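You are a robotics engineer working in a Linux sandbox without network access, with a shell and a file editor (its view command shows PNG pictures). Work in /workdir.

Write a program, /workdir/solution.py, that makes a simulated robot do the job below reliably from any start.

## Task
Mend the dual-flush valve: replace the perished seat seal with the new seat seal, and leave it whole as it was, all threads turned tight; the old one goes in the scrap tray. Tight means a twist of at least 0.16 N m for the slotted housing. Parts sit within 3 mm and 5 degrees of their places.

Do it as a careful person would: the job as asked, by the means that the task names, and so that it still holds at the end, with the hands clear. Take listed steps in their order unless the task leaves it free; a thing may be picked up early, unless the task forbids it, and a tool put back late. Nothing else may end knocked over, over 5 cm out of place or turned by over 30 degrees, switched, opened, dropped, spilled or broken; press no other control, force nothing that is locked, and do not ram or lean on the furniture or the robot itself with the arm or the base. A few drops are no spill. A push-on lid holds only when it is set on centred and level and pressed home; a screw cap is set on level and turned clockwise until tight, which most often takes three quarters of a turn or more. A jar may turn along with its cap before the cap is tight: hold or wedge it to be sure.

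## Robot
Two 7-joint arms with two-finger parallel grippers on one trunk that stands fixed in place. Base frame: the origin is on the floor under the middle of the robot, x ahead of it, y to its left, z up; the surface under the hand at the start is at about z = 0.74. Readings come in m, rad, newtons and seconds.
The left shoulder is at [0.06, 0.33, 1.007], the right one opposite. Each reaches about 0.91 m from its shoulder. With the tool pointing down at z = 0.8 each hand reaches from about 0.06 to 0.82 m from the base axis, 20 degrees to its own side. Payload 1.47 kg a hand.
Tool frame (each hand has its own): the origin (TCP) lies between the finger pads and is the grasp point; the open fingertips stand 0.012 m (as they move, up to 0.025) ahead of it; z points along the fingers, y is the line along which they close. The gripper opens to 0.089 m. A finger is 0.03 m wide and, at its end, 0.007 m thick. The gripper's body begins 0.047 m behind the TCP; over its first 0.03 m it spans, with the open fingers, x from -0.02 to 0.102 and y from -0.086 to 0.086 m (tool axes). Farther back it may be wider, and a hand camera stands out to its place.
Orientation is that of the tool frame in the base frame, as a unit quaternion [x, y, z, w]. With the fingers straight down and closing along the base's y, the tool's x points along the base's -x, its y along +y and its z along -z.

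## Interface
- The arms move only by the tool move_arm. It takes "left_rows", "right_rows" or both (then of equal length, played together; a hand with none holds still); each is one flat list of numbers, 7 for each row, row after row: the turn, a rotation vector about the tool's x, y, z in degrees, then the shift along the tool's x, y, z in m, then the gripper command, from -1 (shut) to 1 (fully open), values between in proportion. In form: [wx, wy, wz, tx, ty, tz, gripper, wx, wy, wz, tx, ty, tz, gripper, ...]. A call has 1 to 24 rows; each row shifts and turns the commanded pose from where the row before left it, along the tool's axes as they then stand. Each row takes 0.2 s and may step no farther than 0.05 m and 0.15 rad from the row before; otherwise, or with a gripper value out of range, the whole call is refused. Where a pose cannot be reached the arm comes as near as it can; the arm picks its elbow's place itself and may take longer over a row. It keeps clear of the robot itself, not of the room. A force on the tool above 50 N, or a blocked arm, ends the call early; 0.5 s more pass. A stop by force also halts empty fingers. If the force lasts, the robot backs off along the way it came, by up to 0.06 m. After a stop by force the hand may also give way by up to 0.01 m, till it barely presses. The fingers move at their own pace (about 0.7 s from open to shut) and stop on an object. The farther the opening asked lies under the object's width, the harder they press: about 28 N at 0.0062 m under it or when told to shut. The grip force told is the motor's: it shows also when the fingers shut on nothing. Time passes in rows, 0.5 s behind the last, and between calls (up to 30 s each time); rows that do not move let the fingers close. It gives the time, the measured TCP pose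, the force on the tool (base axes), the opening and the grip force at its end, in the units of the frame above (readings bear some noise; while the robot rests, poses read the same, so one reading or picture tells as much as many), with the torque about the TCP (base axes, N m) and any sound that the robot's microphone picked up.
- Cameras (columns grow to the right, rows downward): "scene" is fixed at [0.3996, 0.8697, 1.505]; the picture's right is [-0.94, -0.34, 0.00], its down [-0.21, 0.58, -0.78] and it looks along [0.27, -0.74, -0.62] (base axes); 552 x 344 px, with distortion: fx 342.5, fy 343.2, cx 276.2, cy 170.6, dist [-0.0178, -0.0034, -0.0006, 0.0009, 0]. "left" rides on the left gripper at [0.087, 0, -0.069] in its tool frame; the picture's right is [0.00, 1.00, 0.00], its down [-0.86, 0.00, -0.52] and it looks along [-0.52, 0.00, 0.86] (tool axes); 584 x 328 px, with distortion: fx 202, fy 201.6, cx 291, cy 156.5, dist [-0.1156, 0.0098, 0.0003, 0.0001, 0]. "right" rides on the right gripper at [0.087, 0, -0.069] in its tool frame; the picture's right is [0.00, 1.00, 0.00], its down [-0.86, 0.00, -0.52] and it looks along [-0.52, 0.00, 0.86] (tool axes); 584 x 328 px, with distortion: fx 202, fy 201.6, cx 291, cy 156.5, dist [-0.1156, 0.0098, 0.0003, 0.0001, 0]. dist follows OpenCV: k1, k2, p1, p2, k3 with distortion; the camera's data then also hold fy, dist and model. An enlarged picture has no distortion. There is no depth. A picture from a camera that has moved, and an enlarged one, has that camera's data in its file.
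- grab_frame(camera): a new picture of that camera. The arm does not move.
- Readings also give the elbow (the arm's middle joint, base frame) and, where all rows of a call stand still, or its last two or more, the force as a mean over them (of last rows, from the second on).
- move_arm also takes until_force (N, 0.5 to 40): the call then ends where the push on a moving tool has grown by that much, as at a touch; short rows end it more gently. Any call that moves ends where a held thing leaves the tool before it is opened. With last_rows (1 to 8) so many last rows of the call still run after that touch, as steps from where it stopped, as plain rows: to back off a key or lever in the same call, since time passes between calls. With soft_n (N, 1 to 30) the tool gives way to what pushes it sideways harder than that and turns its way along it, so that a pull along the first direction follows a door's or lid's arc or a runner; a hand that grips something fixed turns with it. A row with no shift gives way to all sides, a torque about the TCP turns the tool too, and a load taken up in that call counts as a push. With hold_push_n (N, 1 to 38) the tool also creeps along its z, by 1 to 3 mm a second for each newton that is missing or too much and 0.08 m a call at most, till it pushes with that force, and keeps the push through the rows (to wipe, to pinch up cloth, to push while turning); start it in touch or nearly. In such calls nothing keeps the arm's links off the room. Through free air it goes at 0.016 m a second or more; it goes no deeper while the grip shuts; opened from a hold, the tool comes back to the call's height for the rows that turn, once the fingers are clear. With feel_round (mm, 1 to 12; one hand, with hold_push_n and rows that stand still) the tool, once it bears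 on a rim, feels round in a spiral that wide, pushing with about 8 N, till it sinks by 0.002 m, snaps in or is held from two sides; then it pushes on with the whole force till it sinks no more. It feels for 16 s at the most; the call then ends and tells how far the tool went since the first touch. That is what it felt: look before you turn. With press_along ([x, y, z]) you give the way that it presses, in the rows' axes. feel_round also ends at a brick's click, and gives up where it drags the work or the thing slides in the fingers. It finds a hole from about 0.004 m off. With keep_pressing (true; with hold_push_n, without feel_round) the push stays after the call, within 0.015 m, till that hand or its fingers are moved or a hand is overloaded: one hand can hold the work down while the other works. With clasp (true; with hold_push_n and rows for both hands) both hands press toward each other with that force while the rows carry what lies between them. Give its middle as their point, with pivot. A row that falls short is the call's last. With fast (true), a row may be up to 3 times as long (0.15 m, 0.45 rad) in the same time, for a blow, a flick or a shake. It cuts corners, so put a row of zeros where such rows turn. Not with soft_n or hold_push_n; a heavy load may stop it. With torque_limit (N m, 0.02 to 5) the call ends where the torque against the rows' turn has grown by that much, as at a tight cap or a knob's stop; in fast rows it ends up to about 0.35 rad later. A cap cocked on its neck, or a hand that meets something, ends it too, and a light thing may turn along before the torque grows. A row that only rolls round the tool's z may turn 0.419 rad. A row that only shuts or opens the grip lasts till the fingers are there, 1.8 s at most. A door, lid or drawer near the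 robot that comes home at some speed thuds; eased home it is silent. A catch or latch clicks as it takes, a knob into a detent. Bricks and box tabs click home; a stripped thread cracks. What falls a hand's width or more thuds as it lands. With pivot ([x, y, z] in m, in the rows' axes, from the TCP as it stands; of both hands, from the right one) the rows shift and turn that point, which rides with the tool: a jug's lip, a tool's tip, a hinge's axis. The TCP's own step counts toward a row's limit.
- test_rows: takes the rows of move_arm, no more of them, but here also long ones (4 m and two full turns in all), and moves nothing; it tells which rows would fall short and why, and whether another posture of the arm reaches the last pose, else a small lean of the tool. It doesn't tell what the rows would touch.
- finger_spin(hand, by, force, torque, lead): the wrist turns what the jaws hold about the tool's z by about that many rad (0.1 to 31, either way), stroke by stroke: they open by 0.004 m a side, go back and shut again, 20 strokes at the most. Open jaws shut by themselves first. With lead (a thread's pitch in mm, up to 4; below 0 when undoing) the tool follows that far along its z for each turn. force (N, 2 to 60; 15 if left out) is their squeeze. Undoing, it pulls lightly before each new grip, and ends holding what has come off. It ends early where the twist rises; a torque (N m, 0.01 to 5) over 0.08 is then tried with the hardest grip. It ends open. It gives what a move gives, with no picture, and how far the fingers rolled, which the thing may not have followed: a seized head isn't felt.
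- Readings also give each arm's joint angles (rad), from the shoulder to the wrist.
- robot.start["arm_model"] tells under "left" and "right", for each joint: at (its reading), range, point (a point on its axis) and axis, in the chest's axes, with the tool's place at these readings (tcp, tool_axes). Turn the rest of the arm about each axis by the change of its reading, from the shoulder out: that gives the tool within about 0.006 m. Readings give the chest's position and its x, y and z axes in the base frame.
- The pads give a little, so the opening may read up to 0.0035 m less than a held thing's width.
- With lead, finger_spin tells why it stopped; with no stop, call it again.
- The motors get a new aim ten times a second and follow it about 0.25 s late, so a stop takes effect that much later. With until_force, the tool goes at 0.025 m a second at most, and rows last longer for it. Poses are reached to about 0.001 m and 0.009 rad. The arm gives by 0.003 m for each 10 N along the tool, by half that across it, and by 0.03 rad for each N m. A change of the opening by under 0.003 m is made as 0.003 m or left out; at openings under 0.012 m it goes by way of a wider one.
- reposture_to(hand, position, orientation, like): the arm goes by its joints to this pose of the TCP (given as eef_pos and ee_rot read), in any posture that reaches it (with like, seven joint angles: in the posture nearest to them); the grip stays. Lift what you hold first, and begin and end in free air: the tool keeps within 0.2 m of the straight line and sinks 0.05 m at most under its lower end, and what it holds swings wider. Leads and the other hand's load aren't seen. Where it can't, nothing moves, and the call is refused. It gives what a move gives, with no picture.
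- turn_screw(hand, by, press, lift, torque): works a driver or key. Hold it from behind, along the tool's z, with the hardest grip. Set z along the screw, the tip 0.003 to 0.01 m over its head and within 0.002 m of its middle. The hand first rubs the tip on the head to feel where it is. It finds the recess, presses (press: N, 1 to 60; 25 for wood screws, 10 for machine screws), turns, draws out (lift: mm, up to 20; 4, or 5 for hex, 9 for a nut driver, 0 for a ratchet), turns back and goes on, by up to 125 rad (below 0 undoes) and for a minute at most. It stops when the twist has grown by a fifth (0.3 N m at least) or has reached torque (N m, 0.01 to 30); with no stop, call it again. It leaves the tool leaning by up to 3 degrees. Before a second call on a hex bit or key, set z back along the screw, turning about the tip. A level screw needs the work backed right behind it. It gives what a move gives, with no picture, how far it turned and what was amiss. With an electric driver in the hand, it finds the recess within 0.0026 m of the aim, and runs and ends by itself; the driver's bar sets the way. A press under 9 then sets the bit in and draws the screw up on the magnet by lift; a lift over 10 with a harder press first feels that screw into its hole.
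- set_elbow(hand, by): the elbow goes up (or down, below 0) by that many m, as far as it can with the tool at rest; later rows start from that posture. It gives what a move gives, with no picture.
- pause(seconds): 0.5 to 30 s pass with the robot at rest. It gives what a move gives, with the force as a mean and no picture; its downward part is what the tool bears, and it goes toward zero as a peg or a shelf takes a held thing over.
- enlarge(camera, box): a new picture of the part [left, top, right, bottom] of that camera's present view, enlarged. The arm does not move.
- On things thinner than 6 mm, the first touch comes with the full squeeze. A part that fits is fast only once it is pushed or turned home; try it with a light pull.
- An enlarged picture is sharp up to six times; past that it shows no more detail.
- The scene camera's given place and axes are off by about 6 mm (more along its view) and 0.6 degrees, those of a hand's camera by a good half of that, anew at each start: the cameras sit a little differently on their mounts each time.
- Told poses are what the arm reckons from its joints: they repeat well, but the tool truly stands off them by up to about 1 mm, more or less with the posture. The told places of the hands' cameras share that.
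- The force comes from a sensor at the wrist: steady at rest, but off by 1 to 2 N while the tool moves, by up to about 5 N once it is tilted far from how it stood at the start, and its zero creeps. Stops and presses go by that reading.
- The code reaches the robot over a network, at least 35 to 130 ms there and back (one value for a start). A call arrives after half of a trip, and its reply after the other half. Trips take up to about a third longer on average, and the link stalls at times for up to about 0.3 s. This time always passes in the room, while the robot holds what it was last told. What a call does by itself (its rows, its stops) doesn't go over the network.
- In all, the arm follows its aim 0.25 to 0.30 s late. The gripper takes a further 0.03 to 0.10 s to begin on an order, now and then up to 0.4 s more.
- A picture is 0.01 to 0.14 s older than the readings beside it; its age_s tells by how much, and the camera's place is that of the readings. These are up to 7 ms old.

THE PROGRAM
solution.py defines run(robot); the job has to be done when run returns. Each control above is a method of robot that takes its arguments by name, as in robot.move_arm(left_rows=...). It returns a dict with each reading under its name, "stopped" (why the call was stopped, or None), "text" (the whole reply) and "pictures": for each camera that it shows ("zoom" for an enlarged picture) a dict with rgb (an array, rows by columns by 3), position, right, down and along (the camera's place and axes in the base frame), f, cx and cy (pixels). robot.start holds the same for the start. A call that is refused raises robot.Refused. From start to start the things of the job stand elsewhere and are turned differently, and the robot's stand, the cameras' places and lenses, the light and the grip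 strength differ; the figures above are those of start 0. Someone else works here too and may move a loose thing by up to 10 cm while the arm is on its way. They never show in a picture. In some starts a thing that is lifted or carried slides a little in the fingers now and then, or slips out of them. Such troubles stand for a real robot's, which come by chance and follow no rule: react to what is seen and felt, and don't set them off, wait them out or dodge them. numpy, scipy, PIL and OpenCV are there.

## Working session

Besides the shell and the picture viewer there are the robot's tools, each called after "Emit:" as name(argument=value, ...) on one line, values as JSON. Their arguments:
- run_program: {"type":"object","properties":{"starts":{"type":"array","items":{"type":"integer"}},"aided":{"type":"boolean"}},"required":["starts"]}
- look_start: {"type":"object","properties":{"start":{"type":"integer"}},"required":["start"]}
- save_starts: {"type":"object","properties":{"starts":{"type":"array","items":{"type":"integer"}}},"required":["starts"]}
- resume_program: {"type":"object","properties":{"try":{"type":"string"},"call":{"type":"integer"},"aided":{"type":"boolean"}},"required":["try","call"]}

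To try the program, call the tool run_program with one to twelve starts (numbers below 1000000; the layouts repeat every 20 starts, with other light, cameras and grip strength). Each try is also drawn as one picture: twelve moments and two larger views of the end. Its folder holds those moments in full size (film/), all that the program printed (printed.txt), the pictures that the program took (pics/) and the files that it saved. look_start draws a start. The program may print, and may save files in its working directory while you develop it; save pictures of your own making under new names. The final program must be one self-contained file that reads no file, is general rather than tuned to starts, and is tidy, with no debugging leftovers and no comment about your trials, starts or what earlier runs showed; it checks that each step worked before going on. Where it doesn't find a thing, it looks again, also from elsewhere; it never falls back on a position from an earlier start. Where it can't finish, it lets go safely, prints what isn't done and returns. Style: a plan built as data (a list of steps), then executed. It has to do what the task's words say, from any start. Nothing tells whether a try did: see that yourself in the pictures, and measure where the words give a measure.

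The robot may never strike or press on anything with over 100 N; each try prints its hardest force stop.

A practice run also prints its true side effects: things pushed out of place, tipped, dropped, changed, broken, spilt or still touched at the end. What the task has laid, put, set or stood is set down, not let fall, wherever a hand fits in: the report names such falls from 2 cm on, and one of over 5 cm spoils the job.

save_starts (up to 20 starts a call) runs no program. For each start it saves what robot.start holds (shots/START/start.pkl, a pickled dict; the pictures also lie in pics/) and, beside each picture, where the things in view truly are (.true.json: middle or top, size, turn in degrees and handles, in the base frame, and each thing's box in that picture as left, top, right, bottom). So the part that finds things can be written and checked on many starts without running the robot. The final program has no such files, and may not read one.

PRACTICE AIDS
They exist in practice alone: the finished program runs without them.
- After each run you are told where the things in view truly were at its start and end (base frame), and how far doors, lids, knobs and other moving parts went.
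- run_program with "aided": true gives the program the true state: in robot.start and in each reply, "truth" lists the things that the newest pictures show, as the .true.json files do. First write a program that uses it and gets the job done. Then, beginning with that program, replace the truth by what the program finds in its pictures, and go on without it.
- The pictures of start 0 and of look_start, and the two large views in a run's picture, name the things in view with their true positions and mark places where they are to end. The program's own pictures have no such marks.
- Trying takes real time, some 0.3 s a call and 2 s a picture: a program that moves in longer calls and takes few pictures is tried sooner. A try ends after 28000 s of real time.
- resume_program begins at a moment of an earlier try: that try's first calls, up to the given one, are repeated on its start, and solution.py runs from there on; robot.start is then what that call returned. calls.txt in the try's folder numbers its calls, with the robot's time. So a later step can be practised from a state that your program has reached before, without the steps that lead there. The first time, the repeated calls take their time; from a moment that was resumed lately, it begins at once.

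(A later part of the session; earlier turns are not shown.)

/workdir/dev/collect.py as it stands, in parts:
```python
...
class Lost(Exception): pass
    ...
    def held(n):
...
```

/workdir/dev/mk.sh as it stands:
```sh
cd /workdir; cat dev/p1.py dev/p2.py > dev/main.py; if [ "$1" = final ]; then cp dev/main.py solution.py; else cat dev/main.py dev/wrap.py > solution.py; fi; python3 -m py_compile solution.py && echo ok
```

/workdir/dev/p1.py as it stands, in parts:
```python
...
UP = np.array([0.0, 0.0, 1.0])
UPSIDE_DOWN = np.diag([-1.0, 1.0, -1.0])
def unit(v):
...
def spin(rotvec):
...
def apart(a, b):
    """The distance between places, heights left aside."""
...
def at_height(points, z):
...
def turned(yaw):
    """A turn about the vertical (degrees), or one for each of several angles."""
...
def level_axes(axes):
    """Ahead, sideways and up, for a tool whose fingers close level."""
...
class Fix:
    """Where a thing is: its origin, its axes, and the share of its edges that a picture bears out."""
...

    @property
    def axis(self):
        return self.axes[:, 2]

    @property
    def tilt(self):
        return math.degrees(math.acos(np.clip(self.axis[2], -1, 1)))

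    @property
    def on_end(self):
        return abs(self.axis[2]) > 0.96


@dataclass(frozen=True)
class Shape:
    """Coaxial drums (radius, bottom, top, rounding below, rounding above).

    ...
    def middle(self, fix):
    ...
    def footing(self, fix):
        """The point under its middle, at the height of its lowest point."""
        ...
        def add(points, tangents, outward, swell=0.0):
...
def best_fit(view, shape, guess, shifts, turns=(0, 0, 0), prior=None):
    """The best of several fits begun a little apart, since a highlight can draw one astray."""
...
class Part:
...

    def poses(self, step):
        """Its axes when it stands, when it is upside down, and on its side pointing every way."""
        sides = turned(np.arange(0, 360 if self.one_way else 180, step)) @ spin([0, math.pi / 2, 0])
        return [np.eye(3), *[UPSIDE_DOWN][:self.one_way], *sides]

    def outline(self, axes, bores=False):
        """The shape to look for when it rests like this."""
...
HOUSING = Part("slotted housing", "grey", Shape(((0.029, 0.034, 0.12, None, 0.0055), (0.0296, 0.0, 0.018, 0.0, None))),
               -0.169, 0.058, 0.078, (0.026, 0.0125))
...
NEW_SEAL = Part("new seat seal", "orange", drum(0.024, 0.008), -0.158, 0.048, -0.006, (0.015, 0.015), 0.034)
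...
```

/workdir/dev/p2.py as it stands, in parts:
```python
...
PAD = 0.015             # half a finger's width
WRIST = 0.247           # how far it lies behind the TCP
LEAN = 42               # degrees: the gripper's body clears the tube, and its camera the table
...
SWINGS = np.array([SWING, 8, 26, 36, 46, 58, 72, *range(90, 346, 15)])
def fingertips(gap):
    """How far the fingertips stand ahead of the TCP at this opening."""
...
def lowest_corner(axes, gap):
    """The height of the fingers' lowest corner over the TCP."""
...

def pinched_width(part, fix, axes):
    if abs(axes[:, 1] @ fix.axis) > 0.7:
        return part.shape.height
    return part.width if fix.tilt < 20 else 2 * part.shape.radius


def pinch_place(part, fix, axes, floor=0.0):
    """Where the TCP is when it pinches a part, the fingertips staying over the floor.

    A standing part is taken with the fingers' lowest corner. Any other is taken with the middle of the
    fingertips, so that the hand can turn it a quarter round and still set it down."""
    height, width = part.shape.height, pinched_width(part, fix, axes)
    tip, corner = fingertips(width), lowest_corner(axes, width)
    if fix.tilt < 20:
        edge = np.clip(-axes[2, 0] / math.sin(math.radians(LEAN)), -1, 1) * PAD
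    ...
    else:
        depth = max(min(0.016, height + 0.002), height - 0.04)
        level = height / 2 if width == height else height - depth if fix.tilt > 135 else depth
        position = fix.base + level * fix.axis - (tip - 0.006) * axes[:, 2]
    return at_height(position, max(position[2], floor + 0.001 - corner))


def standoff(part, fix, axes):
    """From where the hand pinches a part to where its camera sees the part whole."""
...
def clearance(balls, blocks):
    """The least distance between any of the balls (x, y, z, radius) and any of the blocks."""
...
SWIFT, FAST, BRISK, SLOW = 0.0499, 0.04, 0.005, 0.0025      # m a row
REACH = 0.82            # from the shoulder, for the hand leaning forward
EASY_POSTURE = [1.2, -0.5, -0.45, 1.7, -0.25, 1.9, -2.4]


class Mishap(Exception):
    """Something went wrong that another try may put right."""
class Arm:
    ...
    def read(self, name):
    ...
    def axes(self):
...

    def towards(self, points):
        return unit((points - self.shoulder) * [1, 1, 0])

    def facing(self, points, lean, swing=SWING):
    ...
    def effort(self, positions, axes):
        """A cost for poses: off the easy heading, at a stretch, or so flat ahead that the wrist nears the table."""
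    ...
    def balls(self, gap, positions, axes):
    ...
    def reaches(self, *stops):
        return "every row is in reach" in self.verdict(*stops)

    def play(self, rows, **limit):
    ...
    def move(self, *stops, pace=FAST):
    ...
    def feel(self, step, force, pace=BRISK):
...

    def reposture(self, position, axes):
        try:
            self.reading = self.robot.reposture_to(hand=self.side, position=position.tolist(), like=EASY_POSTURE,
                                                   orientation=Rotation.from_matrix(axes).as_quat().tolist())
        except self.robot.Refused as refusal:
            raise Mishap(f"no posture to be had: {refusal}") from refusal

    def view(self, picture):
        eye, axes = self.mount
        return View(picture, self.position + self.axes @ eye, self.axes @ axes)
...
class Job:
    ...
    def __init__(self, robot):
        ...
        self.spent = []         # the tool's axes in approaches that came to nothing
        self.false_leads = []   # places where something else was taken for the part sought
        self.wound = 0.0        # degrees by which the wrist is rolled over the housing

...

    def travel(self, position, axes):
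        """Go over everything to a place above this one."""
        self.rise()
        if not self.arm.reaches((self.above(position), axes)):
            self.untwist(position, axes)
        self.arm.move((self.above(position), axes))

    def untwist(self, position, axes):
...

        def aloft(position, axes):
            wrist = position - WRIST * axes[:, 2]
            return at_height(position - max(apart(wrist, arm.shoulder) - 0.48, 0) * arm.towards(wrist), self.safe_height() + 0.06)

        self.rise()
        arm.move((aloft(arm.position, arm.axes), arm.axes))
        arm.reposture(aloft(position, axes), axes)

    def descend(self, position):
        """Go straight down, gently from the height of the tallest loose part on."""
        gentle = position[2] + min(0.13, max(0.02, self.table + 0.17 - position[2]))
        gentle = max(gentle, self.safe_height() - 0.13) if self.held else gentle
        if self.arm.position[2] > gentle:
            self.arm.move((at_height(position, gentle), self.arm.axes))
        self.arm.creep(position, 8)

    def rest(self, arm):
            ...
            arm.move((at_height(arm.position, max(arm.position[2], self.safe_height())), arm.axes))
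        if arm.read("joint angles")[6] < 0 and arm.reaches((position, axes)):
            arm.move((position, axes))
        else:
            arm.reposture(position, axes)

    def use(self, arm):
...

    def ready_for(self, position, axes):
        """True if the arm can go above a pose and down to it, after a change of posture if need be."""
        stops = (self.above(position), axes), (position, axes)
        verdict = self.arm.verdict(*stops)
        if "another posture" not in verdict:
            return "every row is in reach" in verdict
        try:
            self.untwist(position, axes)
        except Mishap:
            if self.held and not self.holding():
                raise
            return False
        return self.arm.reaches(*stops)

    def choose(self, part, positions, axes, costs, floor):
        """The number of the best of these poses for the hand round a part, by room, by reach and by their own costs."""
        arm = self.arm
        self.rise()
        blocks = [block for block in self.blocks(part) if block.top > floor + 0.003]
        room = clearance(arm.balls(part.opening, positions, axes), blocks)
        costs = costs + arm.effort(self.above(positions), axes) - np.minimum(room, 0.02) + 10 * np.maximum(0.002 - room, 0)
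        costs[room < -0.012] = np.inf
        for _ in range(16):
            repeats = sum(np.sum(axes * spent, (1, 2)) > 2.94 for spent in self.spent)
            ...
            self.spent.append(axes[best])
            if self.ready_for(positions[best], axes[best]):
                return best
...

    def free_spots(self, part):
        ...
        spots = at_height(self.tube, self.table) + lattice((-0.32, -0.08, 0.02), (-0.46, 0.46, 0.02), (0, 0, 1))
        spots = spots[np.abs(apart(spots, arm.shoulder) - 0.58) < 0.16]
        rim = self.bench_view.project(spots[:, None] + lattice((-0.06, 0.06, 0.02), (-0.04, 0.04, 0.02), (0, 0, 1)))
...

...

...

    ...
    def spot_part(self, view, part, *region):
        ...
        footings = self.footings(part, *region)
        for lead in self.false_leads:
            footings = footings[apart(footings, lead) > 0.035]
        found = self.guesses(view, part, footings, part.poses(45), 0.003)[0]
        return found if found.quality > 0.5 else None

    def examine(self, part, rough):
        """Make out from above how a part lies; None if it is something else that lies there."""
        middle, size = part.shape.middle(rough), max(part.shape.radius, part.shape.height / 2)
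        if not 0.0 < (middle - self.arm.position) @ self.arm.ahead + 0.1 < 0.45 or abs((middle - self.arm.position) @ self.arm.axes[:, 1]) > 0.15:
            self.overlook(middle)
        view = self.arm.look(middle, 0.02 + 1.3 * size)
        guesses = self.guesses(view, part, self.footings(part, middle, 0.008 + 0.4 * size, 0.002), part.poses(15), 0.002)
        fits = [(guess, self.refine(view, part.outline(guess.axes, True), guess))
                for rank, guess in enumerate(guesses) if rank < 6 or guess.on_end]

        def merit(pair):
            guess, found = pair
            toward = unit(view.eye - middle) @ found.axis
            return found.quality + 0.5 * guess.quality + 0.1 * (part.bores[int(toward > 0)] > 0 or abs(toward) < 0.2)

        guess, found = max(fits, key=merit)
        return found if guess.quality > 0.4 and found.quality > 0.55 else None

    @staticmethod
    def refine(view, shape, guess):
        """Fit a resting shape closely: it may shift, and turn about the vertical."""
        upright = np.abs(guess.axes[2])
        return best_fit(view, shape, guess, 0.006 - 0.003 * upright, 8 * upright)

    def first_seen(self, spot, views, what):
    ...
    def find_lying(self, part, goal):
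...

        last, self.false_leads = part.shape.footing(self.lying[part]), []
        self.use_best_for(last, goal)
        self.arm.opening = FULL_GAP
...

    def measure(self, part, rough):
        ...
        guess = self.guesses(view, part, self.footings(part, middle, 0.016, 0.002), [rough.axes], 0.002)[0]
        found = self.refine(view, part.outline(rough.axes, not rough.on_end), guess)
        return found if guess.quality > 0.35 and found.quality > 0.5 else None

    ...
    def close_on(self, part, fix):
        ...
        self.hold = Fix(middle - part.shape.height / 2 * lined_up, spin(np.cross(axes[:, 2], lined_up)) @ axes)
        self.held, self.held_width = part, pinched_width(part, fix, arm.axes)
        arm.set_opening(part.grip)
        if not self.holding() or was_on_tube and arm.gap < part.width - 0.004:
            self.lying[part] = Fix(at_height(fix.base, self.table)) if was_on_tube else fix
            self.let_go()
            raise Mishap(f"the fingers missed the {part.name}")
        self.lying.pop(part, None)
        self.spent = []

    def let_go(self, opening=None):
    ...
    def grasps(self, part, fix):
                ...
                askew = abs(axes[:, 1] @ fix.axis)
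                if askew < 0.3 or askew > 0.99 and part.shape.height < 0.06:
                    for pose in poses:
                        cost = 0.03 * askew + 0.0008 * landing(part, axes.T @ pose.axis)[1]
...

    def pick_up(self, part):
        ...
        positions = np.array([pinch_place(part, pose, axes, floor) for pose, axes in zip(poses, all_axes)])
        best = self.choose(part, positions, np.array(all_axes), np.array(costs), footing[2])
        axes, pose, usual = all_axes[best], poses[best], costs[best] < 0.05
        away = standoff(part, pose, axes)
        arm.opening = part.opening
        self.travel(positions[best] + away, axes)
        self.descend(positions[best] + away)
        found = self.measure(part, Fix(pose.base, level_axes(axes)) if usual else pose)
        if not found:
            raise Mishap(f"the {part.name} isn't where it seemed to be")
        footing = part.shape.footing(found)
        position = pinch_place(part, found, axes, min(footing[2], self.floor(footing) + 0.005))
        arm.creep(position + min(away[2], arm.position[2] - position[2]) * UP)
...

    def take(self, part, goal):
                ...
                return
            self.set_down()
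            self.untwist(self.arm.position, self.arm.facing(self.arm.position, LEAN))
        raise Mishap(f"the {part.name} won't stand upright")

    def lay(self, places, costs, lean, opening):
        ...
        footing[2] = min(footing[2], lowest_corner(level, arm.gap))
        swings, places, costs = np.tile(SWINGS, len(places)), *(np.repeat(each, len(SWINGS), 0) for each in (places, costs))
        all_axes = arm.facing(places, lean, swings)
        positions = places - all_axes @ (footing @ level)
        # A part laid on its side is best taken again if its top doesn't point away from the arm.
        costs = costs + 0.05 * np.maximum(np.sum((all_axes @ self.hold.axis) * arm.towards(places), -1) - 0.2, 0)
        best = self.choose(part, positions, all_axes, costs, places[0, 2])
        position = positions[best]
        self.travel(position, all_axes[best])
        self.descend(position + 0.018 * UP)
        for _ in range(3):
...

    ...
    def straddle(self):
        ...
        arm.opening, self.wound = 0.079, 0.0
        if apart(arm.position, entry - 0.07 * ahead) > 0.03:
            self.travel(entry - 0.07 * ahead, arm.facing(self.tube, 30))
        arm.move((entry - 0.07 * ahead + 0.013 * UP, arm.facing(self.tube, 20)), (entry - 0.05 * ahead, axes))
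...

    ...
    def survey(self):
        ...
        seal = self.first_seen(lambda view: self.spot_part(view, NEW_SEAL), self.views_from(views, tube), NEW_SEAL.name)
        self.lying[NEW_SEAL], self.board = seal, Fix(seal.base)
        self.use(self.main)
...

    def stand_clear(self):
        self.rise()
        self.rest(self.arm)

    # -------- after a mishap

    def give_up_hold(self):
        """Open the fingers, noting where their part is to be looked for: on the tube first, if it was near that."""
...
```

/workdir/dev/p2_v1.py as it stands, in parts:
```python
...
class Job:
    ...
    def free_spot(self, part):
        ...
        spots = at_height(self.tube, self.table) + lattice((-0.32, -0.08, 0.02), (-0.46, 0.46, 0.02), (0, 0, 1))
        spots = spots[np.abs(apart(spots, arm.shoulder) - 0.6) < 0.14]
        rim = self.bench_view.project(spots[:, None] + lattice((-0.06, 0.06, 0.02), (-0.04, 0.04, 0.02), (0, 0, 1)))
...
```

```bash
cd /workdir; python3 dev/joints.py 030_start27 left 0 2000 | awk 'NR<14 || NR>1' | cut -c1-170 | tail -42; echo; python3 dev/joints.py 030_start32 left 230 700 | cut -c1-170 | head -70
```

```text
905.5 move_ fit the ballast ri [0.4997, 0.2384, 0.809] lean 42 [1.4, 0.47, -1.08, 2.79, -0.08, -0.53, -2.48] elbow [0.133, 0.1859, 1.257]
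914.7 move_ fit the ballast ri [0.5016, 0.2386, 1.0462] lean 42 [2.89, 0.59, -2.64, 2.61, 0.11, 0.36, -2.88] elbow [-0.0551, 0.2749, 1.2759]
916.8 move_ fit the ballast ri [0.6045, 0.0604, 1.0488] lean 42 [2.43, -0.07, -1.93, 2.06, -0.68, 0.43, -2.31] elbow [0.1219, 0.3189, 1.2981]
922.2 move_ fit the ballast ri [0.6037, 0.0606, 1.0085] lean 42 [2.52, -0.18, -2.02, 2.09, -0.96, 0.41, -2.08] elbow [0.1469, 0.334, 1.2919]
942.1 move_ fit the ballast ri [0.6085, 0.0598, 0.9458] lean 42 [2.65, -0.35, -2.13, 2.08, -1.36, 0.43, -1.77] elbow [0.1928, 0.351, 1.2731]
949.5 move_ fit the ballast ri [0.6069, 0.0609, 1.0463] lean 42 [2.33, -0.15, -1.8, 2.04, -0.82, 0.48, -2.22] elbow [0.1359, 0.336, 1.295]
951.9 move_ fit the ballast ri [0.502, 0.2369, 1.0474] lean 44 [1.18, -0.75, -0.75, 2.52, -1.27, 0.84, -1.92] elbow [0.027, 0.5031, 1.2469]
953.3 move_ fit the ballast ri [0.5025, 0.2394, 0.9162] lean 44 [1.25, -0.47, -1.05, 2.63, -1.74, 0.52, -1.44] elbow [0.0691, 0.449, 1.28]
958.7 move_ fit the ballast ri [0.5023, 0.2382, 0.7993] lean 44 [2.03, -0.46, -1.86, 2.58, -2.29, 0.62, -0.92] elbow [0.168, 0.4359, 1.2629]
967.4 move_ fit the ballast ri [0.5013, 0.2387, 1.0449] lean 44 [1.15, -0.74, -0.74, 2.53, -1.26, 0.81, -1.92] elbow [0.023, 0.498, 1.25]
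969.0 move_ fit the ballast ri [0.4337, 0.2547, 1.0456] lean 14 [1.28, -0.81, -0.76, 2.33, -0.69, 1.3, -2.38] elbow [0.042, 0.518, 1.237]
971.2 move_ fit the ballast ri [0.4997, 0.2378, 1.0449] lean 42 [1.14, -0.72, -0.72, 2.52, -1.19, 0.82, -1.97] elbow [0.023, 0.493, 1.253]
972.6 move_ fit the ballast ri [0.5004, 0.2389, 0.9103] lean 42 [1.18, -0.4, -1.0, 2.62, -1.67, 0.45, -1.48] elbow [0.068, 0.4279, 1.288]
977.4 move_ fit the ballast ri [0.499, 0.2363, 0.8074] lean 42 [1.12, 0.21, -0.89, 2.45, -2.57, 0.16, -0.22] elbow [0.1379, 0.2629, 1.286]
987.4 move_ fit the ballast ri [0.5026, 0.2373, 1.0472] lean 42 [1.93, 0.65, -2.12, 2.11, -2.3, -0.75, -0.46] elbow [0.0481, 0.1691, 1.257]
989.3 move_ fit the ballast ri [0.6049, 0.0613, 1.0462] lean 42 [1.35, 0.81, -1.51, 1.43, -2.13, -0.92, -0.31] elbow [0.158, 0.1329, 1.2069]
1020.4 move_ fit the ballast ri [0.5025, 0.2391, 1.0466] lean 43 [1.98, 0.64, -2.15, 2.14, -2.29, -0.7, -0.47] elbow [0.0409, 0.1741, 1.2599]
1021.9 move_ fit the ballast ri [0.5015, 0.2374, 0.9163] lean 43 [2.11, 0.36, -2.04, 2.44, -2.16, -0.19, -0.67] elbow [0.0581, 0.2359, 1.289]
1027.3 move_ fit the ballast ri [0.5023, 0.2382, 0.7978] lean 43 [2.17, -0.34, -1.99, 2.56, -2.3, 0.52, -0.83] elbow [0.1661, 0.4009, 1.276]
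1035.9 move_ fit the ballast ri [0.5023, 0.2385, 1.0453] lean 43 [2.0, 0.62, -2.15, 2.13, -2.33, -0.68, -0.43] elbow [0.0389, 0.1789, 1.2632]
1037.7 move_ fit the ballast ri [0.4329, 0.2545, 1.0449] lean 14 [1.62, 0.51, -1.87, 1.86, -2.57, -1.24, -0.39] elbow [0.1031, 0.199, 1.271]
1039.8 move_ fit the ballast ri [0.5005, 0.2375, 1.0459] lean 42 [1.97, 0.62, -2.13, 2.11, -2.34, -0.72, -0.41] elbow [0.0438, 0.177, 1.2619]
1041.2 move_ fit the ballast ri [0.4999, 0.2377, 0.9101] lean 42 [2.04, 0.35, -1.97, 2.41, -2.26, -0.21, -0.56] elbow [0.0661, 0.2338, 1.2889]
1046.1 move_ fit the ballast ri [0.5013, 0.2376, 0.8059] lean 42 [2.02, -0.39, -1.86, 2.57, -2.22, 0.53, -0.95] elbow [0.16, 0.4203, 1.2731]
1055.2 move_ fit the ballast ri [0.5035, 0.2382, 1.0463] lean 42 [1.94, 0.62, -2.12, 2.1, -2.32, -0.73, -0.44] elbow [0.048, 0.1749, 1.261]
1057.0 move_ fit the ballast ri [0.607, 0.0606, 1.0477] lean 42 [1.35, 0.78, -1.48, 1.43, -2.17, -0.89, -0.29] elbow [0.1571, 0.1369, 1.2121]
1066.8 move_ fit the ballast ri [0.6078, 0.059, 0.9397] lean 42 [1.37, 0.75, -1.3, 1.71, -2.06, -0.58, -0.48] elbow [0.151, 0.1341, 1.212]
1074.1 move_ fit the ballast ri [0.5481, 0.0691, 0.9173] lean 42 [1.61, 0.58, -1.36, 2.01, -2.1, -0.4, -0.53] elbow [0.1051, 0.1569, 1.2448]
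1075.4 move_ fit the housing [0.5482, 0.0693, 1.0455] lean 42 [1.66, 0.7, -1.66, 1.71, -2.24, -0.81, -0.32] elbow [0.0947, 0.1421, 1.2349]
1077.9 move_ fit the housing [0.2915, -0.1537, 1.0449] lean 16 [1.72, 0.83, -1.34, 1.1, -2.25, -1.45, -0.3] elbow [0.078, 0.101, 1.1961]
1081.0 move_ fit the housing [0.2973, -0.2011, 1.0454] lean 42 [2.18, 0.71, -1.53, 1.57, -2.23, -0.83, -0.29] elbow [-0.0069, 0.141, 1.2278]
1082.5 move_ fit the housing [0.297, -0.2005, 0.9115] lean 42 [2.13, 0.64, -1.25, 1.9, -2.08, -0.43, -0.52] elbow [0.0028, 0.1449, 1.2331]
1085.5 move_ fit the housing [0.2971, -0.2014, 0.8516] lean 42 [1.87, 0.52, -0.87, 1.99, -2.02, -0.17, -0.69] elbow [0.048, 0.151, 1.2439]
1088.4 move_ fit the housing [0.3314, -0.2422, 0.8513] lean 42 [1.81, 0.75, -0.95, 1.74, -1.95, -0.35, -0.64] elbow [0.0491, 0.1039, 1.201]
1095.3 move_ fit the housing [0.3324, -0.2412, 1.1231] lean 42 [1.67, 0.85, -1.41, 0.85, -2.17, -1.2, -0.08] elbow [0.0881, 0.1, 1.194]
1098.2 move_ fit the housing [0.6076, 0.0586, 1.1225] lean 42 [1.18, 0.78, -1.47, 1.08, -2.21, -1.12, -0.16] elbow [0.189, 0.157, 1.2119]
1108.0 move_ fit the housing [0.6075, 0.06, 1.0157] lean 42 [1.37, 0.77, -1.43, 1.52, -2.14, -0.8, -0.35] elbow [0.1528, 0.1361, 1.2119]
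1116.2 move_ fit the housing [0.6071, 0.0593, 0.9169] lean 42 [1.34, 0.73, -1.23, 1.76, -2.02, -0.52, -0.54] elbow [0.155, 0.1389, 1.2139]
1120.5 move_ fit the housing [0.5479, 0.071, 0.9201] lean 42 [1.61, 0.57, -1.37, 2.01, -2.11, -0.4, -0.54] elbow [0.105, 0.162, 1.2479]
1122.3 move_ screw the housing  [0.5576, 0.0683, 0.944] lean 4 [0.73, 1.16, -1.2, 0.6, -2.1, -1.65, -0.0] elbow [0.2981, 0.1819, 1.1071]
1137.0 move_ screw the housing  [0.5507, 0.0718, 0.9995] lean 7 [0.64, 1.05, -0.92, 0.46, -2.35, -1.67, 0.1] elbow [0.3011, 0.2011, 1.126]
1372.0 repos take the hands cle [0.3606, 0.429, 1.171] lean 0 [0.88, -0.74, -0.66, 1.87, -0.45, 1.86, -2.16] elbow [-0.022, 0.4799, 1.251]

231.7 move_ take off the lift  [0.5461, 0.2499, 1.047] lean 42 [1.31, -0.62, -0.91, 2.37, -1.24, 0.84, -1.91] elbow [0.062, 0.481, 1.2639]
233.2 move_ take off the lift  [0.5476, 0.2504, 0.9102] lean 42 [1.46, -0.26, -1.3, 2.47, -1.61, 0.4, -1.46] elbow [0.1031, 0.396, 1.294]
235.7 move_ take off the lift  [0.5467, 0.2503, 0.8654] lean 42 [1.9, -0.27, -1.74, 2.45, -1.86, 0.42, -1.22] elbow [0.137, 0.3961, 1.287]
245.2 move_ take off the lift  [0.6044, 0.2607, 1.0339] lean 42 [1.46, -0.42, -1.18, 2.23, -1.19, 0.65, -1.98] elbow [0.097, 0.4372, 1.2822]
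250.3 move_ take off the lift  [0.35, 0.6564, 1.0507] lean 41 [0.46, -1.07, -0.85, 2.51, -1.4, 1.24, -1.89] elbow [-0.1388, 0.4721, 1.177]
252.5 move_ take off the lift  [0.3487, 0.6565, 0.924] lean 41 [0.47, -1.03, -1.19, 2.69, -1.76, 1.05, -1.66] elbow [-0.1328, 0.4842, 1.173]
257.9 move_ take off the lift  [0.3485, 0.6562, 0.8045] lean 41 [0.7, -1.01, -1.64, 2.7, -2.22, 1.01, -1.37] elbow [-0.0969, 0.5321, 1.1592]
266.5 move_ lay the perished s [0.3483, 0.6538, 1.0457] lean 41 [0.43, -1.06, -0.85, 2.53, -1.4, 1.21, -1.88] elbow [-0.1409, 0.4649, 1.1798]
270.4 move_ lay the perished s [0.5484, 0.2536, 1.0447] lean 42 [1.2, -0.55, -0.86, 2.38, -1.19, 0.76, -1.94] elbow [0.0519, 0.4611, 1.274]
271.9 move_ lay the perished s [0.5469, 0.2498, 0.9113] lean 42 [1.27, -0.16, -1.13, 2.47, -1.57, 0.31, -1.44] elbow [0.0981, 0.369, 1.3001]
276.1 move_ lay the perished s [0.5464, 0.2496, 0.8426] lean 42 [1.02, 0.22, -0.92, 2.34, -2.17, 0.07, -0.64] elbow [0.1461, 0.2691, 1.285]
283.9 move_ lay the perished s [0.6069, 0.2594, 1.1064] lean 42 [1.24, 0.64, -1.65, 1.51, -2.34, -0.95, -0.25] elbow [0.1649, 0.1852, 1.245]
293.5 move_ lay the perished s [0.5091, 0.7152, 1.0451] lean 43 [0.3, 0.69, -1.48, 1.56, -2.24, -0.78, -0.3] elbow [0.2561, 0.325, 1.231]
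294.9 move_ lay the perished s [0.5066, 0.7149, 0.9156] lean 44 [0.22, 0.6, -1.19, 1.89, -2.1, -0.38, -0.55] elbow [0.2469, 0.3371, 1.2392]
300.3 move_ lay the perished s [0.5063, 0.7162, 0.7963] lean 44 [-0.4, 0.53, -0.36, 1.96, -2.32, 0.07, -0.5] elbow [0.228, 0.4221, 1.2352]
308.9 move_ lay the perished s [0.5068, 0.7151, 1.0457] lean 43 [0.3, 0.72, -1.53, 1.58, -2.18, -0.82, -0.35] elbow [0.261, 0.3221, 1.226]
314.0 repos lay the perished s [0.5423, 0.0723, 1.1055] lean 16 [0.86, 0.02, -0.35, 1.71, -0.05, 1.14, -2.94] elbow [0.1091, 0.3011, 1.299]
319.6 move_ lay the perished s [0.4339, 0.6551, 1.0448] lean 16 [0.31, -0.26, -0.91, 2.06, -0.34, 0.99, -2.71] elbow [0.0291, 0.3828, 1.298]
321.9 move_ lay the perished s [0.5086, 0.7159, 1.0458] lean 42 [0.21, -0.04, -0.9, 2.13, -0.64, 0.39, -2.33] elbow [0.0902, 0.3659, 1.3009]
323.5 move_ lay the perished s [0.5076, 0.716, 0.9105] lean 42 [0.12, 0.31, -0.9, 2.27, -0.63, -0.05, -2.18] elbow [0.1839, 0.3571, 1.2759]
328.3 move_ lay the perished s [0.509, 0.7164, 0.8068] lean 42 [0.07, 0.68, -0.88, 2.26, -0.54, -0.35, -2.06] elbow [0.2729, 0.3549, 1.2141]
336.8 move_ lay the perished s [0.5069, 0.7144, 1.0452] lean 42 [0.25, -0.05, -0.93, 2.14, -0.66, 0.39, -2.31] elbow [0.0861, 0.3671, 1.301]
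341.7 move_ lay the perished s [0.5897, 0.0452, 1.0471] lean 16 [0.85, 0.21, -0.38, 1.65, 0.04, 1.01, -2.98] elbow [0.1472, 0.261, 1.283]
343.3 move_ lay the perished s [0.6679, 0.005, 1.046] lean 32 [0.91, 0.39, -0.46, 1.57, 0.01, 0.69, -2.84] elbow [0.173, 0.2228, 1.261]
344.8 move_ lay the perished s [0.6681, 0.005, 0.916] lean 32 [0.89, 0.52, -0.42, 1.76, 0.06, 0.37, -2.84] elbow [0.195, 0.1979, 1.2371]
352.8 move_ lay the perished s [0.6693, 0.0045, 0.7791] lean 32 [0.76, 0.77, -0.28, 1.77, -0.04, 0.1, -2.71] elbow [0.2448, 0.176, 1.1821]
358.1 move_ lay the perished s [0.6673, 0.0039, 1.0444] lean 32 [0.77, 0.37, -0.29, 1.57, -0.09, 0.69, -2.78] elbow [0.18, 0.2342, 1.262]
359.6 move_ lay the perished s [0.5919, 0.0463, 1.046] lean 16 [0.71, 0.21, -0.23, 1.65, 0.0, 1.01, -2.96] elbow [0.152, 0.2661, 1.2831]
363.1 move_ fit the new seal [0.5164, 0.5169, 1.0469] lean 17 [0.35, -0.22, -0.66, 2.09, -0.26, 0.95, -2.77] elbow [0.0481, 0.3688, 1.3022]
365.4 move_ fit the new seal [0.621, 0.5709, 1.0463] lean 42 [0.28, 0.04, -0.67, 2.07, -0.51, 0.37, -2.42] elbow [0.121, 0.347, 1.2979]
367.0 move_ fit the new seal [0.6201, 0.5715, 0.9109] lean 42 [0.29, 0.34, -0.77, 2.2, -0.61, -0.03, -2.2] elbow [0.1971, 0.3271, 1.2709]
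371.6 move_ fit the new seal [0.6203, 0.5722, 0.8144] lean 42 [0.3, 0.66, -0.81, 2.19, -0.55, -0.29, -2.08] elbow [0.27, 0.3039, 1.2158]
379.9 move_ fit the new seal [0.6201, 0.5709, 1.0454] lean 42 [0.3, 0.04, -0.69, 2.08, -0.51, 0.36, -2.42] elbow [0.12, 0.347, 1.298]
389.4 move_ fit the new seal [0.5135, 0.3398, 1.0453] lean 16 [0.58, -0.35, -0.51, 2.2, -0.3, 0.98, -2.73] elbow [0.027, 0.3831, 1.2981]
396.0 repos fit the new seal [0.5936, 0.4087, 1.1057] lean 42 [2.21, -0.96, -1.61, 0.91, 2.63, -1.4, -0.8] elbow [0.2459, 0.492, 1.1739]
397.2 move_ fit the new seal [0.5924, 0.4094, 1.0458] lean 42 [2.06, -1.01, -1.59, 1.19, 2.62, -1.23, -0.8] elbow [0.2218, 0.525, 1.1619]
398.6 move_ fit the new seal [0.5936, 0.4089, 0.9116] lean 42 [1.96, -1.13, -1.72, 1.47, 2.57, -0.94, -0.88] elbow [0.2091, 0.559, 1.125]
412.4 move_ fit the new seal [0.591, 0.408, 1.0466] lean 42 [2.05, -0.99, -1.61, 1.2, 2.64, -1.21, -0.81] elbow [0.2199, 0.5238, 1.166]
414.9 move_ fit the new seal [0.6067, 0.2605, 1.0451] lean 42 [2.64, -0.26, -2.15, 1.73, 2.26, -0.78, 1.06] elbow [0.1731, 0.3409, 1.2819]
424.5 move_ fit the new seal [0.6056, 0.2597, 0.9403] lean 42 [2.69, -0.36, -2.17, 2.05, 1.78, -0.66, 1.61] elbow [0.1961, 0.3471, 1.271]
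429.9 move_ fit the new seal [0.6055, 0.2597, 0.8693] lean 42 [2.74, -0.51, -2.22, 2.2, 1.36, -0.71, 2.02] elbow [0.2331, 0.358, 1.2471]
436.4 move_ fit the new seal [0.5465, 0.2514, 0.853] lean 42 [2.68, -0.44, -2.12, 2.46, 1.21, -0.78, 2.29] elbow [0.2149, 0.3579, 1.2601]
438.1 move_ fit the lift disc [0.5461, 0.2509, 1.0455] lean 42 [2.17, 0.03, -1.78, 1.92, 2.58, -0.66, 0.9] elbow [0.103, 0.3029, 1.3]
441.2 move_ fit the lift disc [0.3133, 0.6164, 1.0448] lean 11 [2.29, -0.03, -3.08, 1.75, 3.06, -1.18, 0.25] elbow [0.1031, 0.375, 1.298]
443.8 move_ fit the lift disc [0.3431, 0.6463, 1.0461] lean 42 [2.07, 0.27, -2.76, 2.13, 2.84, -0.61, 0.64] elbow [0.062, 0.2931, 1.3019]
445.3 move_ fit the lift disc [0.344, 0.6464, 0.9103] lean 42 [1.37, 0.26, -1.96, 2.45, 2.5, -0.2, 1.2] elbow [0.1189, 0.283, 1.2949]
450.1 move_ fit the lift disc [0.3443, 0.6459, 0.8096] lean 42 [0.76, 0.6, -1.3, 2.54, 2.61, 0.19, 1.37] elbow [0.2228, 0.244, 1.2409]
455.8 move_ fit the lift disc [0.3446, 0.6455, 1.0455] lean 42 [2.12, 0.26, -2.8, 2.14, 2.8, -0.61, 0.69] elbow [0.06, 0.296, 1.3031]
457.6 move_ fit the lift disc [0.3136, 0.6146, 1.0461] lean 11 [2.16, -0.03, -2.95, 1.75, 3.06, -1.18, 0.27] elbow [0.1019, 0.375, 1.2981]
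461.3 move_ fit the lift disc [0.3508, 0.6579, 1.0451] lean 41 [2.18, 0.06, -2.65, 2.02, 2.39, -0.87, 1.43] elbow [0.0969, 0.34, 1.302]
462.7 move_ fit the lift disc [0.352, 0.6575, 0.9111] lean 41 [2.15, -0.13, -2.51, 2.37, 1.87, -0.73, 2.14] elbow [0.1303, 0.3801, 1.2917]
467.3 move_ fit the lift disc [0.3519, 0.6586, 0.8158] lean 41 [2.22, -0.41, -2.58, 2.51, 1.37, -0.82, 2.7] elbow [0.1781, 0.4381, 1.258]
476.8 move_ fit the lift disc [0.3506, 0.6557, 1.0525] lean 41 [1.85, 0.08, -2.34, 2.0, 2.44, -0.88, 1.37] elbow [0.1001, 0.3329, 1.302]
479.9 move_ fit the lift disc [0.6045, 0.2575, 1.0543] lean 43 [2.54, -0.29, -2.0, 1.73, 2.19, -0.83, 1.1] elbow [0.174, 0.35, 1.281]
492.8 move_ fit the lift disc [0.6046, 0.2589, 0.9422] lean 43 [2.69, -0.34, -2.17, 2.07, 1.76, -0.65, 1.65] elbow [0.192, 0.3449, 1.2728]
500.3 move_ fit the lift disc [0.6045, 0.259, 0.8676] lean 42 [2.73, -0.52, -2.21, 2.22, 1.32, -0.73, 2.05] elbow [0.2351, 0.3611, 1.2461]
507.2 move_ fit the float [0.5459, 0.2508, 1.0456] lean 43 [2.26, 0.04, -1.88, 1.92, 2.59, -0.65, 0.9] elbow [0.0997, 0.2999, 1.3001]
509.1 move_ fit the float [0.4119, 0.061, 1.0466] lean 16 [2.82, -0.41, -1.76, 1.62, 2.57, -1.22, 0.65] elbow [0.1951, 0.3212, 1.2719]
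511.4 move_ fit the float [0.4887, 0.0011, 1.0459] lean 42 [2.97, -0.31, -1.88, 1.78, 2.14, -0.84, 1.15] elbow [0.172, 0.2989, 1.2811]
512.8 move_ fit the float [0.4893, 0.0009, 0.9106] lean 42 [3.01, -0.58, -1.89, 2.15, 1.48, -0.86, 1.81] elbow [0.239, 0.3027, 1.243]
517.0 move_ fit the float [0.4889, 0.0011, 0.8199] lean 42 [3.06, -0.91, -1.97, 2.23, 1.09, -1.05, 2.02] elbow [0.3059, 0.301, 1.171]
526.5 move_ fit the float [0.4859, 0.0031, 1.0537] lean 42 [2.86, -0.77, -1.42, 1.83, 1.66, -1.26, 1.36] elbow [0.2649, 0.335, 1.222]
529.0 move_ fit the float [0.6072, 0.2589, 1.0533] lean 42 [2.39, -0.83, -1.44, 1.78, 1.61, -1.3, 1.32] elbow [0.25, 0.435, 1.211]
538.6 move_ fit the float [0.6054, 0.26, 0.9474] lean 42 [2.38, -0.89, -1.6, 2.04, 1.41, -1.18, 1.6] elbow [0.262, 0.4498, 1.1901]
548.2 move_ fit the float [0.545, 0.2511, 0.8902] lean 42 [2.35, -0.91, -1.62, 2.37, 1.25, -1.22, 1.92] elbow [0.26, 0.459, 1.1849]
549.7 move_ fit the ballast ri [0.5456, 0.2511, 1.0449] lean 42 [2.23, -0.79, -1.28, 2.05, 1.64, -1.32, 1.5] elbow [0.221, 0.456, 1.2229]
552.3 move_ fit the ballast ri [0.382, 0.5292, 1.0456] lean 10 [1.38, -0.7, -1.25, 1.85, 2.34, -1.44, 0.96] elbow [0.0751, 0.5131, 1.2409]
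554.6 move_ fit the ballast ri [0.4296, 0.5569, 1.0454] lean 42 [1.02, -0.49, -0.96, 2.22, 1.95, -1.02, 1.44] elbow [0.038, 0.448, 1.279]
556.1 move_ fit the ballast ri [0.4304, 0.5566, 0.9112] lean 42 [1.03, -0.17, -1.14, 2.58, 1.57, -0.6, 2.07] elbow [0.0868, 0.3781, 1.2991]
560.9 move_ fit the ballast ri [0.4295, 0.5558, 0.8084] lean 42 [-0.18, 0.26, -0.08, 2.79, 0.64, -0.65, 3.08] elbow [0.183, 0.356, 1.2768]
```

```bash
cd /workdir; cp dev/p1.py dev/p1_v2.py; cp dev/p2.py dev/p2_v2.py; python3 - <<'E'
import re
def sub(path, pairs):
    s=open(path).read()
    for a,b in pairs:
        assert s.count(a)==1,(s.count(a),a)
        s=s.replace(a,b)
    open(path,'w').write(s)
sub('dev/p1.py',[
('''    def poses(self, step):
        """Its axes when it stands, when it is upside down, and on its side pointing every way."""
        sides = turned(np.arange(0, 360 if self.one_way else 180, step)) @ spin([0, math.pi / 2, 0])
        return [np.eye(3), *[UPSIDE_DOWN][:self.one_way], *sides]
''','''    @property
    def ends(self):
        """Its axes on either end, as far as they differ."""
        return [np.eye(3), UPSIDE_DOWN] if self.one_way else [np.eye(3)]

    def tilted(self, tilts, step):
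        """Its axes at these tilts, pointing every way, as far as they differ (degrees)."""
        return [turned(yaw) @ spin([0, math.radians(tilt), 0]) for tilt in tilts for yaw in range(0, 360, step)
                if self.one_way or (tilt, yaw) < (90, 180)]
'''),
('''        return abs(self.axis[2]) > 0.96
''','''        return abs(self.axis[2]) > 0.96

    @property
    def leaning(self):
        return 0.05 < abs(self.axis[2]) < 0.995
'''),
])
sub('dev/p2.py',[
('''def pinched_width(part, fix, axes):
    if abs(axes[:, 1] @ fix.axis) > 0.7:
        return part.shape.height
    return part.width if fix.tilt < 20 else 2 * part.shape.radius


''',''),
('''    fingertips, so that the hand can turn it a quarter round and still set it down."""
    height, width = part.shape.height, pinched_width(part, fix, axes)
    tip, corner = fingertips(width), lowest_corner(axes, width)
''','''    fingertips, short enough of its far end for the hand to stand it on that end."""
    height, tip, corner = part.shape.height, fingertips(part.width), lowest_corner(axes, part.width)
'''),
('''        depth = max(min(0.016, height + 0.002), height - 0.04)
        level = height / 2 if width == height else height - depth if fix.tilt > 135 else depth
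''','''        aslant, crosswise, along = fix.axis @ axes
        depth = min(part.pinch + 0.006 * abs(along) + PAD * abs(aslant), height + 0.002)
        level = height / 2 if abs(crosswise) > 0.7 else height - depth if along > 0.3 else depth
'''),
('''EASY_POSTURE = [1.2, -0.5, -0.45, 1.7, -0.25, 1.9, -2.4]
''','''EASY_POSTURE = [1.2, -0.5, -0.45, 1.7, -0.25, 1.9, -2.4]
IN_REACH, OTHER_POSTURE = "every row is in reach", "another posture"
'''),
('''    def towards(self, points):
''','''    @property
    def twisted(self):
        """Whether the wrist is flipped over, which keeps the fingers from pointing straight down."""
        roll, bend = self.read("joint angles")[4:6]
        return roll > 1 or roll < -1 and bend < 0.1

    def towards(self, points):
'''),
('''        return "every row is in reach" in self.verdict(*stops)
''','''        return IN_REACH in self.verdict(*stops)
'''),
('''    def reposture(self, position, axes):
        try:
            self.reading = self.robot.reposture_to(hand=self.side, position=position.tolist(), like=EASY_POSTURE,
                                                   orientation=Rotation.from_matrix(axes).as_quat().tolist())
        except self.robot.Refused as refusal:
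            raise Mishap(f"no posture to be had: {refusal}") from refusal
''','''    def reposture(self, position, axes):
        """Go to a pose by the joints, in the easiest posture; False if there is no way there."""
        try:
            self.reading = self.robot.reposture_to(hand=self.side, position=position.tolist(), like=EASY_POSTURE,
                                                   orientation=Rotation.from_matrix(axes).as_quat().tolist())
        except self.robot.Refused:
            return False
        return True
'''),
('''    def travel(self, position, axes):
        """Go over everything to a place above this one."""
        self.rise()
        if not self.arm.reaches((self.above(position), axes)):
            self.untwist(position, axes)
        self.arm.move((self.above(position), axes))
''','''    def arrive(self, position, axes):
        """Go over everything to above a pose, in a posture that can go down to it; False if there is none."""
        arm, stops = self.arm, [(self.above(position), axes), (position, axes)]
        self.rise()
        verdict = arm.verdict(*stops)
        if OTHER_POSTURE in verdict or IN_REACH in verdict and arm.twisted and not self.held:
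            self.untwist(position, axes)
            verdict = arm.verdict(*stops)
        if IN_REACH in verdict:
            arm.move(stops[0])
        return IN_REACH in verdict

    def travel(self, position, axes):
        if not self.arrive(position, axes):
            raise Mishap("the place is out of reach")
'''),
('''        def aloft(position, axes):
            wrist = position - WRIST * axes[:, 2]
            return at_height(position - max(apart(wrist, arm.shoulder) - 0.48, 0) * arm.towards(wrist), self.safe_height() + 0.06)

        self.rise()
        arm.move((aloft(arm.position, arm.axes), arm.axes))
        arm.reposture(aloft(position, axes), axes)
''','''        def aloft(position, axes):
            wrist = position - WRIST * axes[:, 2]
            back = max(apart(wrist, arm.shoulder) - 0.48, 0) * arm.towards(wrist)
            return at_height(position - back, self.safe_height() + 0.06), axes

        self.rise()
        if arm.reaches(aloft(arm.position, arm.axes)):
            arm.move(aloft(arm.position, arm.axes))
        if not arm.reposture(*aloft(position, axes)):
            self.rest(arm)
            arm.reposture(*aloft(position, axes))
        if self.held and not self.holding():
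            raise Mishap(f"the {self.held.name} has left the fingers")
'''),
('''        """Go straight down, gently from the height of the tallest loose part on."""
        gentle = position[2] + min(0.13, max(0.02, self.table + 0.17 - position[2]))
        gentle = max(gentle, self.safe_height() - 0.13) if self.held else gentle
        if self.arm.position[2] > gentle:
            self.arm.move((at_height(position, gentle), self.arm.axes))
        self.arm.creep(position, 8)
''','''        """Go above a place and straight down to it, gently from the height of the tallest loose part on."""
        arm, gentle = self.arm, position[2] + np.clip(self.table + 0.17 - position[2], 0.02, 0.13)
        gentle = max(gentle, self.safe_height() - 0.13) if self.held else gentle
        if arm.position[2] > gentle:
            arm.move((at_height(position, arm.position[2]), arm.axes), (at_height(position, gentle), arm.axes))
        arm.creep(position, 8)
'''),
('''        if arm.read("joint angles")[6] < 0 and arm.reaches((position, axes)):
            arm.move((position, axes))
        else:
            arm.reposture(position, axes)
''','''        if arm.read("joint angles")[6] < 0 and not arm.twisted and arm.reaches((position, axes)):
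            arm.move((position, axes))
        elif not arm.reposture(position, axes):
            raise Mishap(f"the {arm.side} arm finds no way to its side")
'''),
('''    def ready_for(self, position, axes):
        """True if the arm can go above a pose and down to it, after a change of posture if need be."""
        stops = (self.above(position), axes), (position, axes)
        verdict = self.arm.verdict(*stops)
        if "another posture" not in verdict:
            return "every row is in reach" in verdict
        try:
            self.untwist(position, axes)
        except Mishap:
            if self.held and not self.holding():
                raise
            return False
        return self.arm.reaches(*stops)

''',''),
('''        """The number of the best of these poses for the hand round a part, by room, by reach and by their own costs."""
        arm = self.arm
        self.rise()
        blocks = [block for block in self.blocks(part) if block.top > floor + 0.003]
        room = clearance(arm.balls(part.opening, positions, axes), blocks)
        costs = costs + arm.effort(self.above(positions), axes) - np.minimum(room, 0.02) + 10 * np.maximum(0.002 - room, 0)
        costs[room < -0.012] = np.inf
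''','''        """Go above the best of these poses round a part, by room, reach and their own costs; gives its number."""
        blocks = [block for block in self.blocks(part) if block.top > floor + 0.003]
        room = clearance(self.arm.balls(part.opening, positions, axes), blocks)
        cramp = np.where(room < -0.012, np.inf, 10 * np.maximum(0.002 - room, 0) - np.minimum(room, 0.02))
        costs = costs + cramp + self.arm.effort(self.above(positions), axes)
'''),
("self.ready_for(positions[best], axes[best])","self.arrive(positions[best], axes[best])"),
("- 0.58) < 0.16]","- 0.6) < 0.14]"),
('''        for lead in self.false_leads:
            footings = footings[apart(footings, lead) > 0.035]
        found = self.guesses(view, part, footings, part.poses(45), 0.003)[0]
''','''        for lead in self.false_leads:
            footings = footings[apart(footings, lead) > 0.03]
        for other, fix in self.lying.items():
            if other is not part:
                footings = footings[apart(footings, other.shape.middle(fix)) > other.shape.radius]
        found = self.guesses(view, part, footings, part.ends + part.tilted([90], 45), 0.003)[0]
'''),
('''        middle, size = part.shape.middle(rough), max(part.shape.radius, part.shape.height / 2)
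        if not 0.0 < (middle - self.arm.position) @ self.arm.ahead + 0.1 < 0.45 or abs((middle - self.arm.position) @ self.arm.axes[:, 1]) > 0.15:
            self.overlook(middle)
        view = self.arm.look(middle, 0.02 + 1.3 * size)
        guesses = self.guesses(view, part, self.footings(part, middle, 0.008 + 0.4 * size, 0.002), part.poses(15), 0.002)
        fits = [(guess, self.refine(view, part.outline(guess.axes, True), guess))
                for rank, guess in enumerate(guesses) if rank < 6 or guess.on_end]

        def merit(pair):
            guess, found = pair
            toward = unit(view.eye - middle) @ found.axis
            return found.quality + 0.5 * guess.quality + 0.1 * (part.bores[int(toward > 0)] > 0 or abs(toward) < 0.2)

        guess, found = max(fits, key=merit)
        return found if guess.quality > 0.4 and found.quality > 0.55 else None

    @staticmethod
    def refine(view, shape, guess):
        """Fit a resting shape closely: it may shift, and turn about the vertical."""
        upright = np.abs(guess.axes[2])
        return best_fit(view, shape, guess, 0.006 - 0.003 * upright, 8 * upright)
''','''        arm, middle = self.arm, part.shape.middle(rough)
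        ahead, aside, _ = (middle - arm.position) @ level_axes(arm.axes)
        if not -0.1 < ahead < 0.3 or abs(aside) > 0.12:
            self.overlook(middle)
        size = max(part.shape.radius, part.shape.height / 2)
        view, footings = arm.look(middle, 0.02 + 1.3 * size), self.footings(part, middle, 0.008 + 0.4 * size, 0.002)
        return self.make_out(view, part, footings)

    def make_out(self, view, part, footings):
        kinds = (part.ends, 2), (part.tilted([90], 15), 5), (part.tilted([20, 40, 60, 120, 140, 160], 30), 5)
        guesses = [guess for poses, count in kinds for guess in self.guesses(view, part, footings, poses, 0.002)[:count]]
        fits = [self.refine(view, part.outline(guess.axes, True), guess) for guess in guesses if guess.quality > 0.4]
        return max((found for found in fits if found.quality > 0.55), default=None,
                   key=lambda found: found.points * (found.quality - 0.5 - 0.1 * found.leaning))

    @staticmethod
    def refine(view, shape, guess):
        """Fit a resting shape closely: it may shift, turn about the vertical, and tip if it leans on something."""
        upright = np.abs(guess.axes[2])
        return best_fit(view, shape, guess, 0.006 - 0.003 * upright, [10, 10, 0] if guess.leaning else 8 * upright)
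'''),
('''        last, self.false_leads = part.shape.footing(self.lying[part]), []
''','''        last, self.false_leads = part.shape.footing(self.lying[part]), []
'''),
('''        found = self.refine(view, part.outline(rough.axes, not rough.on_end), guess)
''','''        found = self.refine(view, part.shape if rough.on_end else part.outline(rough.axes, True), guess)
'''),
('''        self.held, self.held_width = part, pinched_width(part, fix, arm.axes)
        arm.set_opening(part.grip)
        if not self.holding() or was_on_tube and arm.gap < part.width - 0.004:
''','''        arm.set_opening(part.grip)
        self.held, self.held_width = part, arm.gap
        widths = [part.width] if was_on_tube else [part.width, 2 * part.shape.radius, part.shape.height]
        yields = part.rubber and not was_on_tube
        if not (arm.pressing and (yields or any(abs(arm.gap - width) < 0.003 for width in widths))):
'''),
('''                if askew < 0.3 or askew > 0.99 and part.shape.height < 0.06:
''','''                if askew < 0.3 or askew > 0.99 and part.shape.height < 0.06 and not part.rubber:
'''),
('''        best = self.choose(part, positions, np.array(all_axes), np.array(costs), footing[2])
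''','''        self.rise()
        arm.opening = part.opening
        best = self.choose(part, positions, np.array(all_axes), np.array(costs), footing[2])
'''),
('''        away = standoff(part, pose, axes)
        arm.opening = part.opening
        self.travel(positions[best] + away, axes)
''','''        away = standoff(part, pose, axes)
'''),
('''            self.set_down()
            self.untwist(self.arm.position, self.arm.facing(self.arm.position, LEAN))
''','''            self.set_down()
'''),
('''        swings, places, costs = np.tile(SWINGS, len(places)), *(np.repeat(each, len(SWINGS), 0) for each in (places, costs))
        all_axes = arm.facing(places, lean, swings)
''','''        swings = np.tile(SWINGS, len(places))
        places, costs = np.repeat(places, len(SWINGS), 0), np.repeat(costs, len(SWINGS))
        all_axes = arm.facing(places, lean, swings)
'''),
('''        best = self.choose(part, positions, all_axes, costs, places[0, 2])
        position = positions[best]
        self.travel(position, all_axes[best])
''','''        position = positions[self.choose(part, positions, all_axes, costs, places[0, 2])]
'''),
('''        if apart(arm.position, entry - 0.07 * ahead) > 0.03:
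''','''        if apart(arm.position, entry - 0.07 * ahead) > 0.03 or arm.twisted:
'''),
('''self.lying[NEW_SEAL], self.board = seal, Fix(seal.base)''','''self.lying[NEW_SEAL] = self.board = Fix(NEW_SEAL.shape.footing(seal))'''),
('''    def stand_clear(self):
        self.rise()
''','''    def stand_clear(self):
        """Take the hands clear, first lowering anything still held until it rests."""
        if self.held:
            self.arm.feel((self.table - self.arm.position[2]) * UP, 4)
            self.let_go()
        self.rise()
'''),
('''        self.rise()
        if self.held:
            if abs(landing''','''        if not arm.reaches((self.above(arm.position), arm.axes)):
            arm.move((self.above(arm.position - 0.05 * arm.towards(arm.position)), arm.facing(arm.position, LEAN)))
        self.rise()
        if self.held:
            if abs(landing'''),
])
E
sh dev/mk.sh; grep -n "poses(" dev/p2.py dev/wrap.py
```

```text
ok
```

```bash
cd /workdir; cat > dev/sub.py <<'E'
def sub(path, pairs):
    s=open(path).read()
    for a,b in pairs:
        assert s.count(a)==1,(s.count(a),a)
        s=s.replace(a,b)
    open(path,'w').write(s)
E
python3 - <<'E'
import sys; sys.path.insert(0,'dev')
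from sub import sub
sub('dev/p2.py',[
('''        self.rise()
        arm.opening = part.opening
        best = self.choose(''','''        arm.opening = part.opening
        best = self.choose('''),
('''        self.false_leads = []   # places where something else was taken for the part sought
''','''        self.misses = []        # places where a close look didn't show the part sought
        self.false_leads = []   # places where something else was taken for it
'''),
('''        last, self.false_leads = part.shape.footing(self.lying[part]), []
''','''        last, self.false_leads = part.shape.footing(self.lying[part]), []
        if len(self.misses) > 1:
            self.false_leads, self.misses = self.misses[-1:], []
'''),
('''        if not found:
            raise Mishap(f"the {part.name} isn't where it seemed to be")
''','''        if not found:
            self.misses.append(footing)
            raise Mishap(f"the {part.name} isn't where it seemed to be")
'''),
('''        self.lying.pop(part, None)
        self.spent = []
''','''        self.lying.pop(part, None)
        self.spent, self.misses = [], []
'''),
])
E
cat > dev/x7.py <<'E'

# ---- deliberate drops
_RNG=np.random.default_rng(); _DONE=set(); _P=globals().get('_P',1.0)
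_arr=Job.arrive
def _drop(job,position,axes):
    arm=job.arm
    if job.held and _S['step'] not in _DONE:
        _DONE.add(_S['step'])
        if _RNG.random()<_P:
            job.rise(); goal=job.above(position); f=_RNG.uniform(0.3,0.7)
            rows=arm.rows([(goal,axes)],FAST); n=max(1,int(f*len(rows)))
            if arm.reaches((goal,axes)):
                arm.play(rows[:n]); mode=_RNG.integers(3)
                if mode==2 and job.held is not HOUSING or mode==1 and job.held.one_way:
                    ax=arm.axes@spin([0,math.radians(_RNG.uniform(30,80)),0])
                    if ax[2,0]<arm.axes[2,0]: ax=arm.axes@(arm.axes.T@ax).T
                    if arm.reaches((arm.position+0.05*UP,ax)): arm.move((arm.position+0.05*UP,ax))
                    rows=[[0]*6]*(n+3)
                arm.opening=job.held.opening
                try: arm.play(rows[n:n+3] if mode else [[0]*6]*3)
                except Mishap: pass
                print('  DROP mode',mode)
                raise Mishap('dropped on purpose')
    return _arr(job,position,axes)
Job.arrive=_drop
E
cat dev/p1.py dev/p2.py dev/wrap.py dev/x7.py > solution.py; python3 -m py_compile solution.py && echo ok
```

```text
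ok
```

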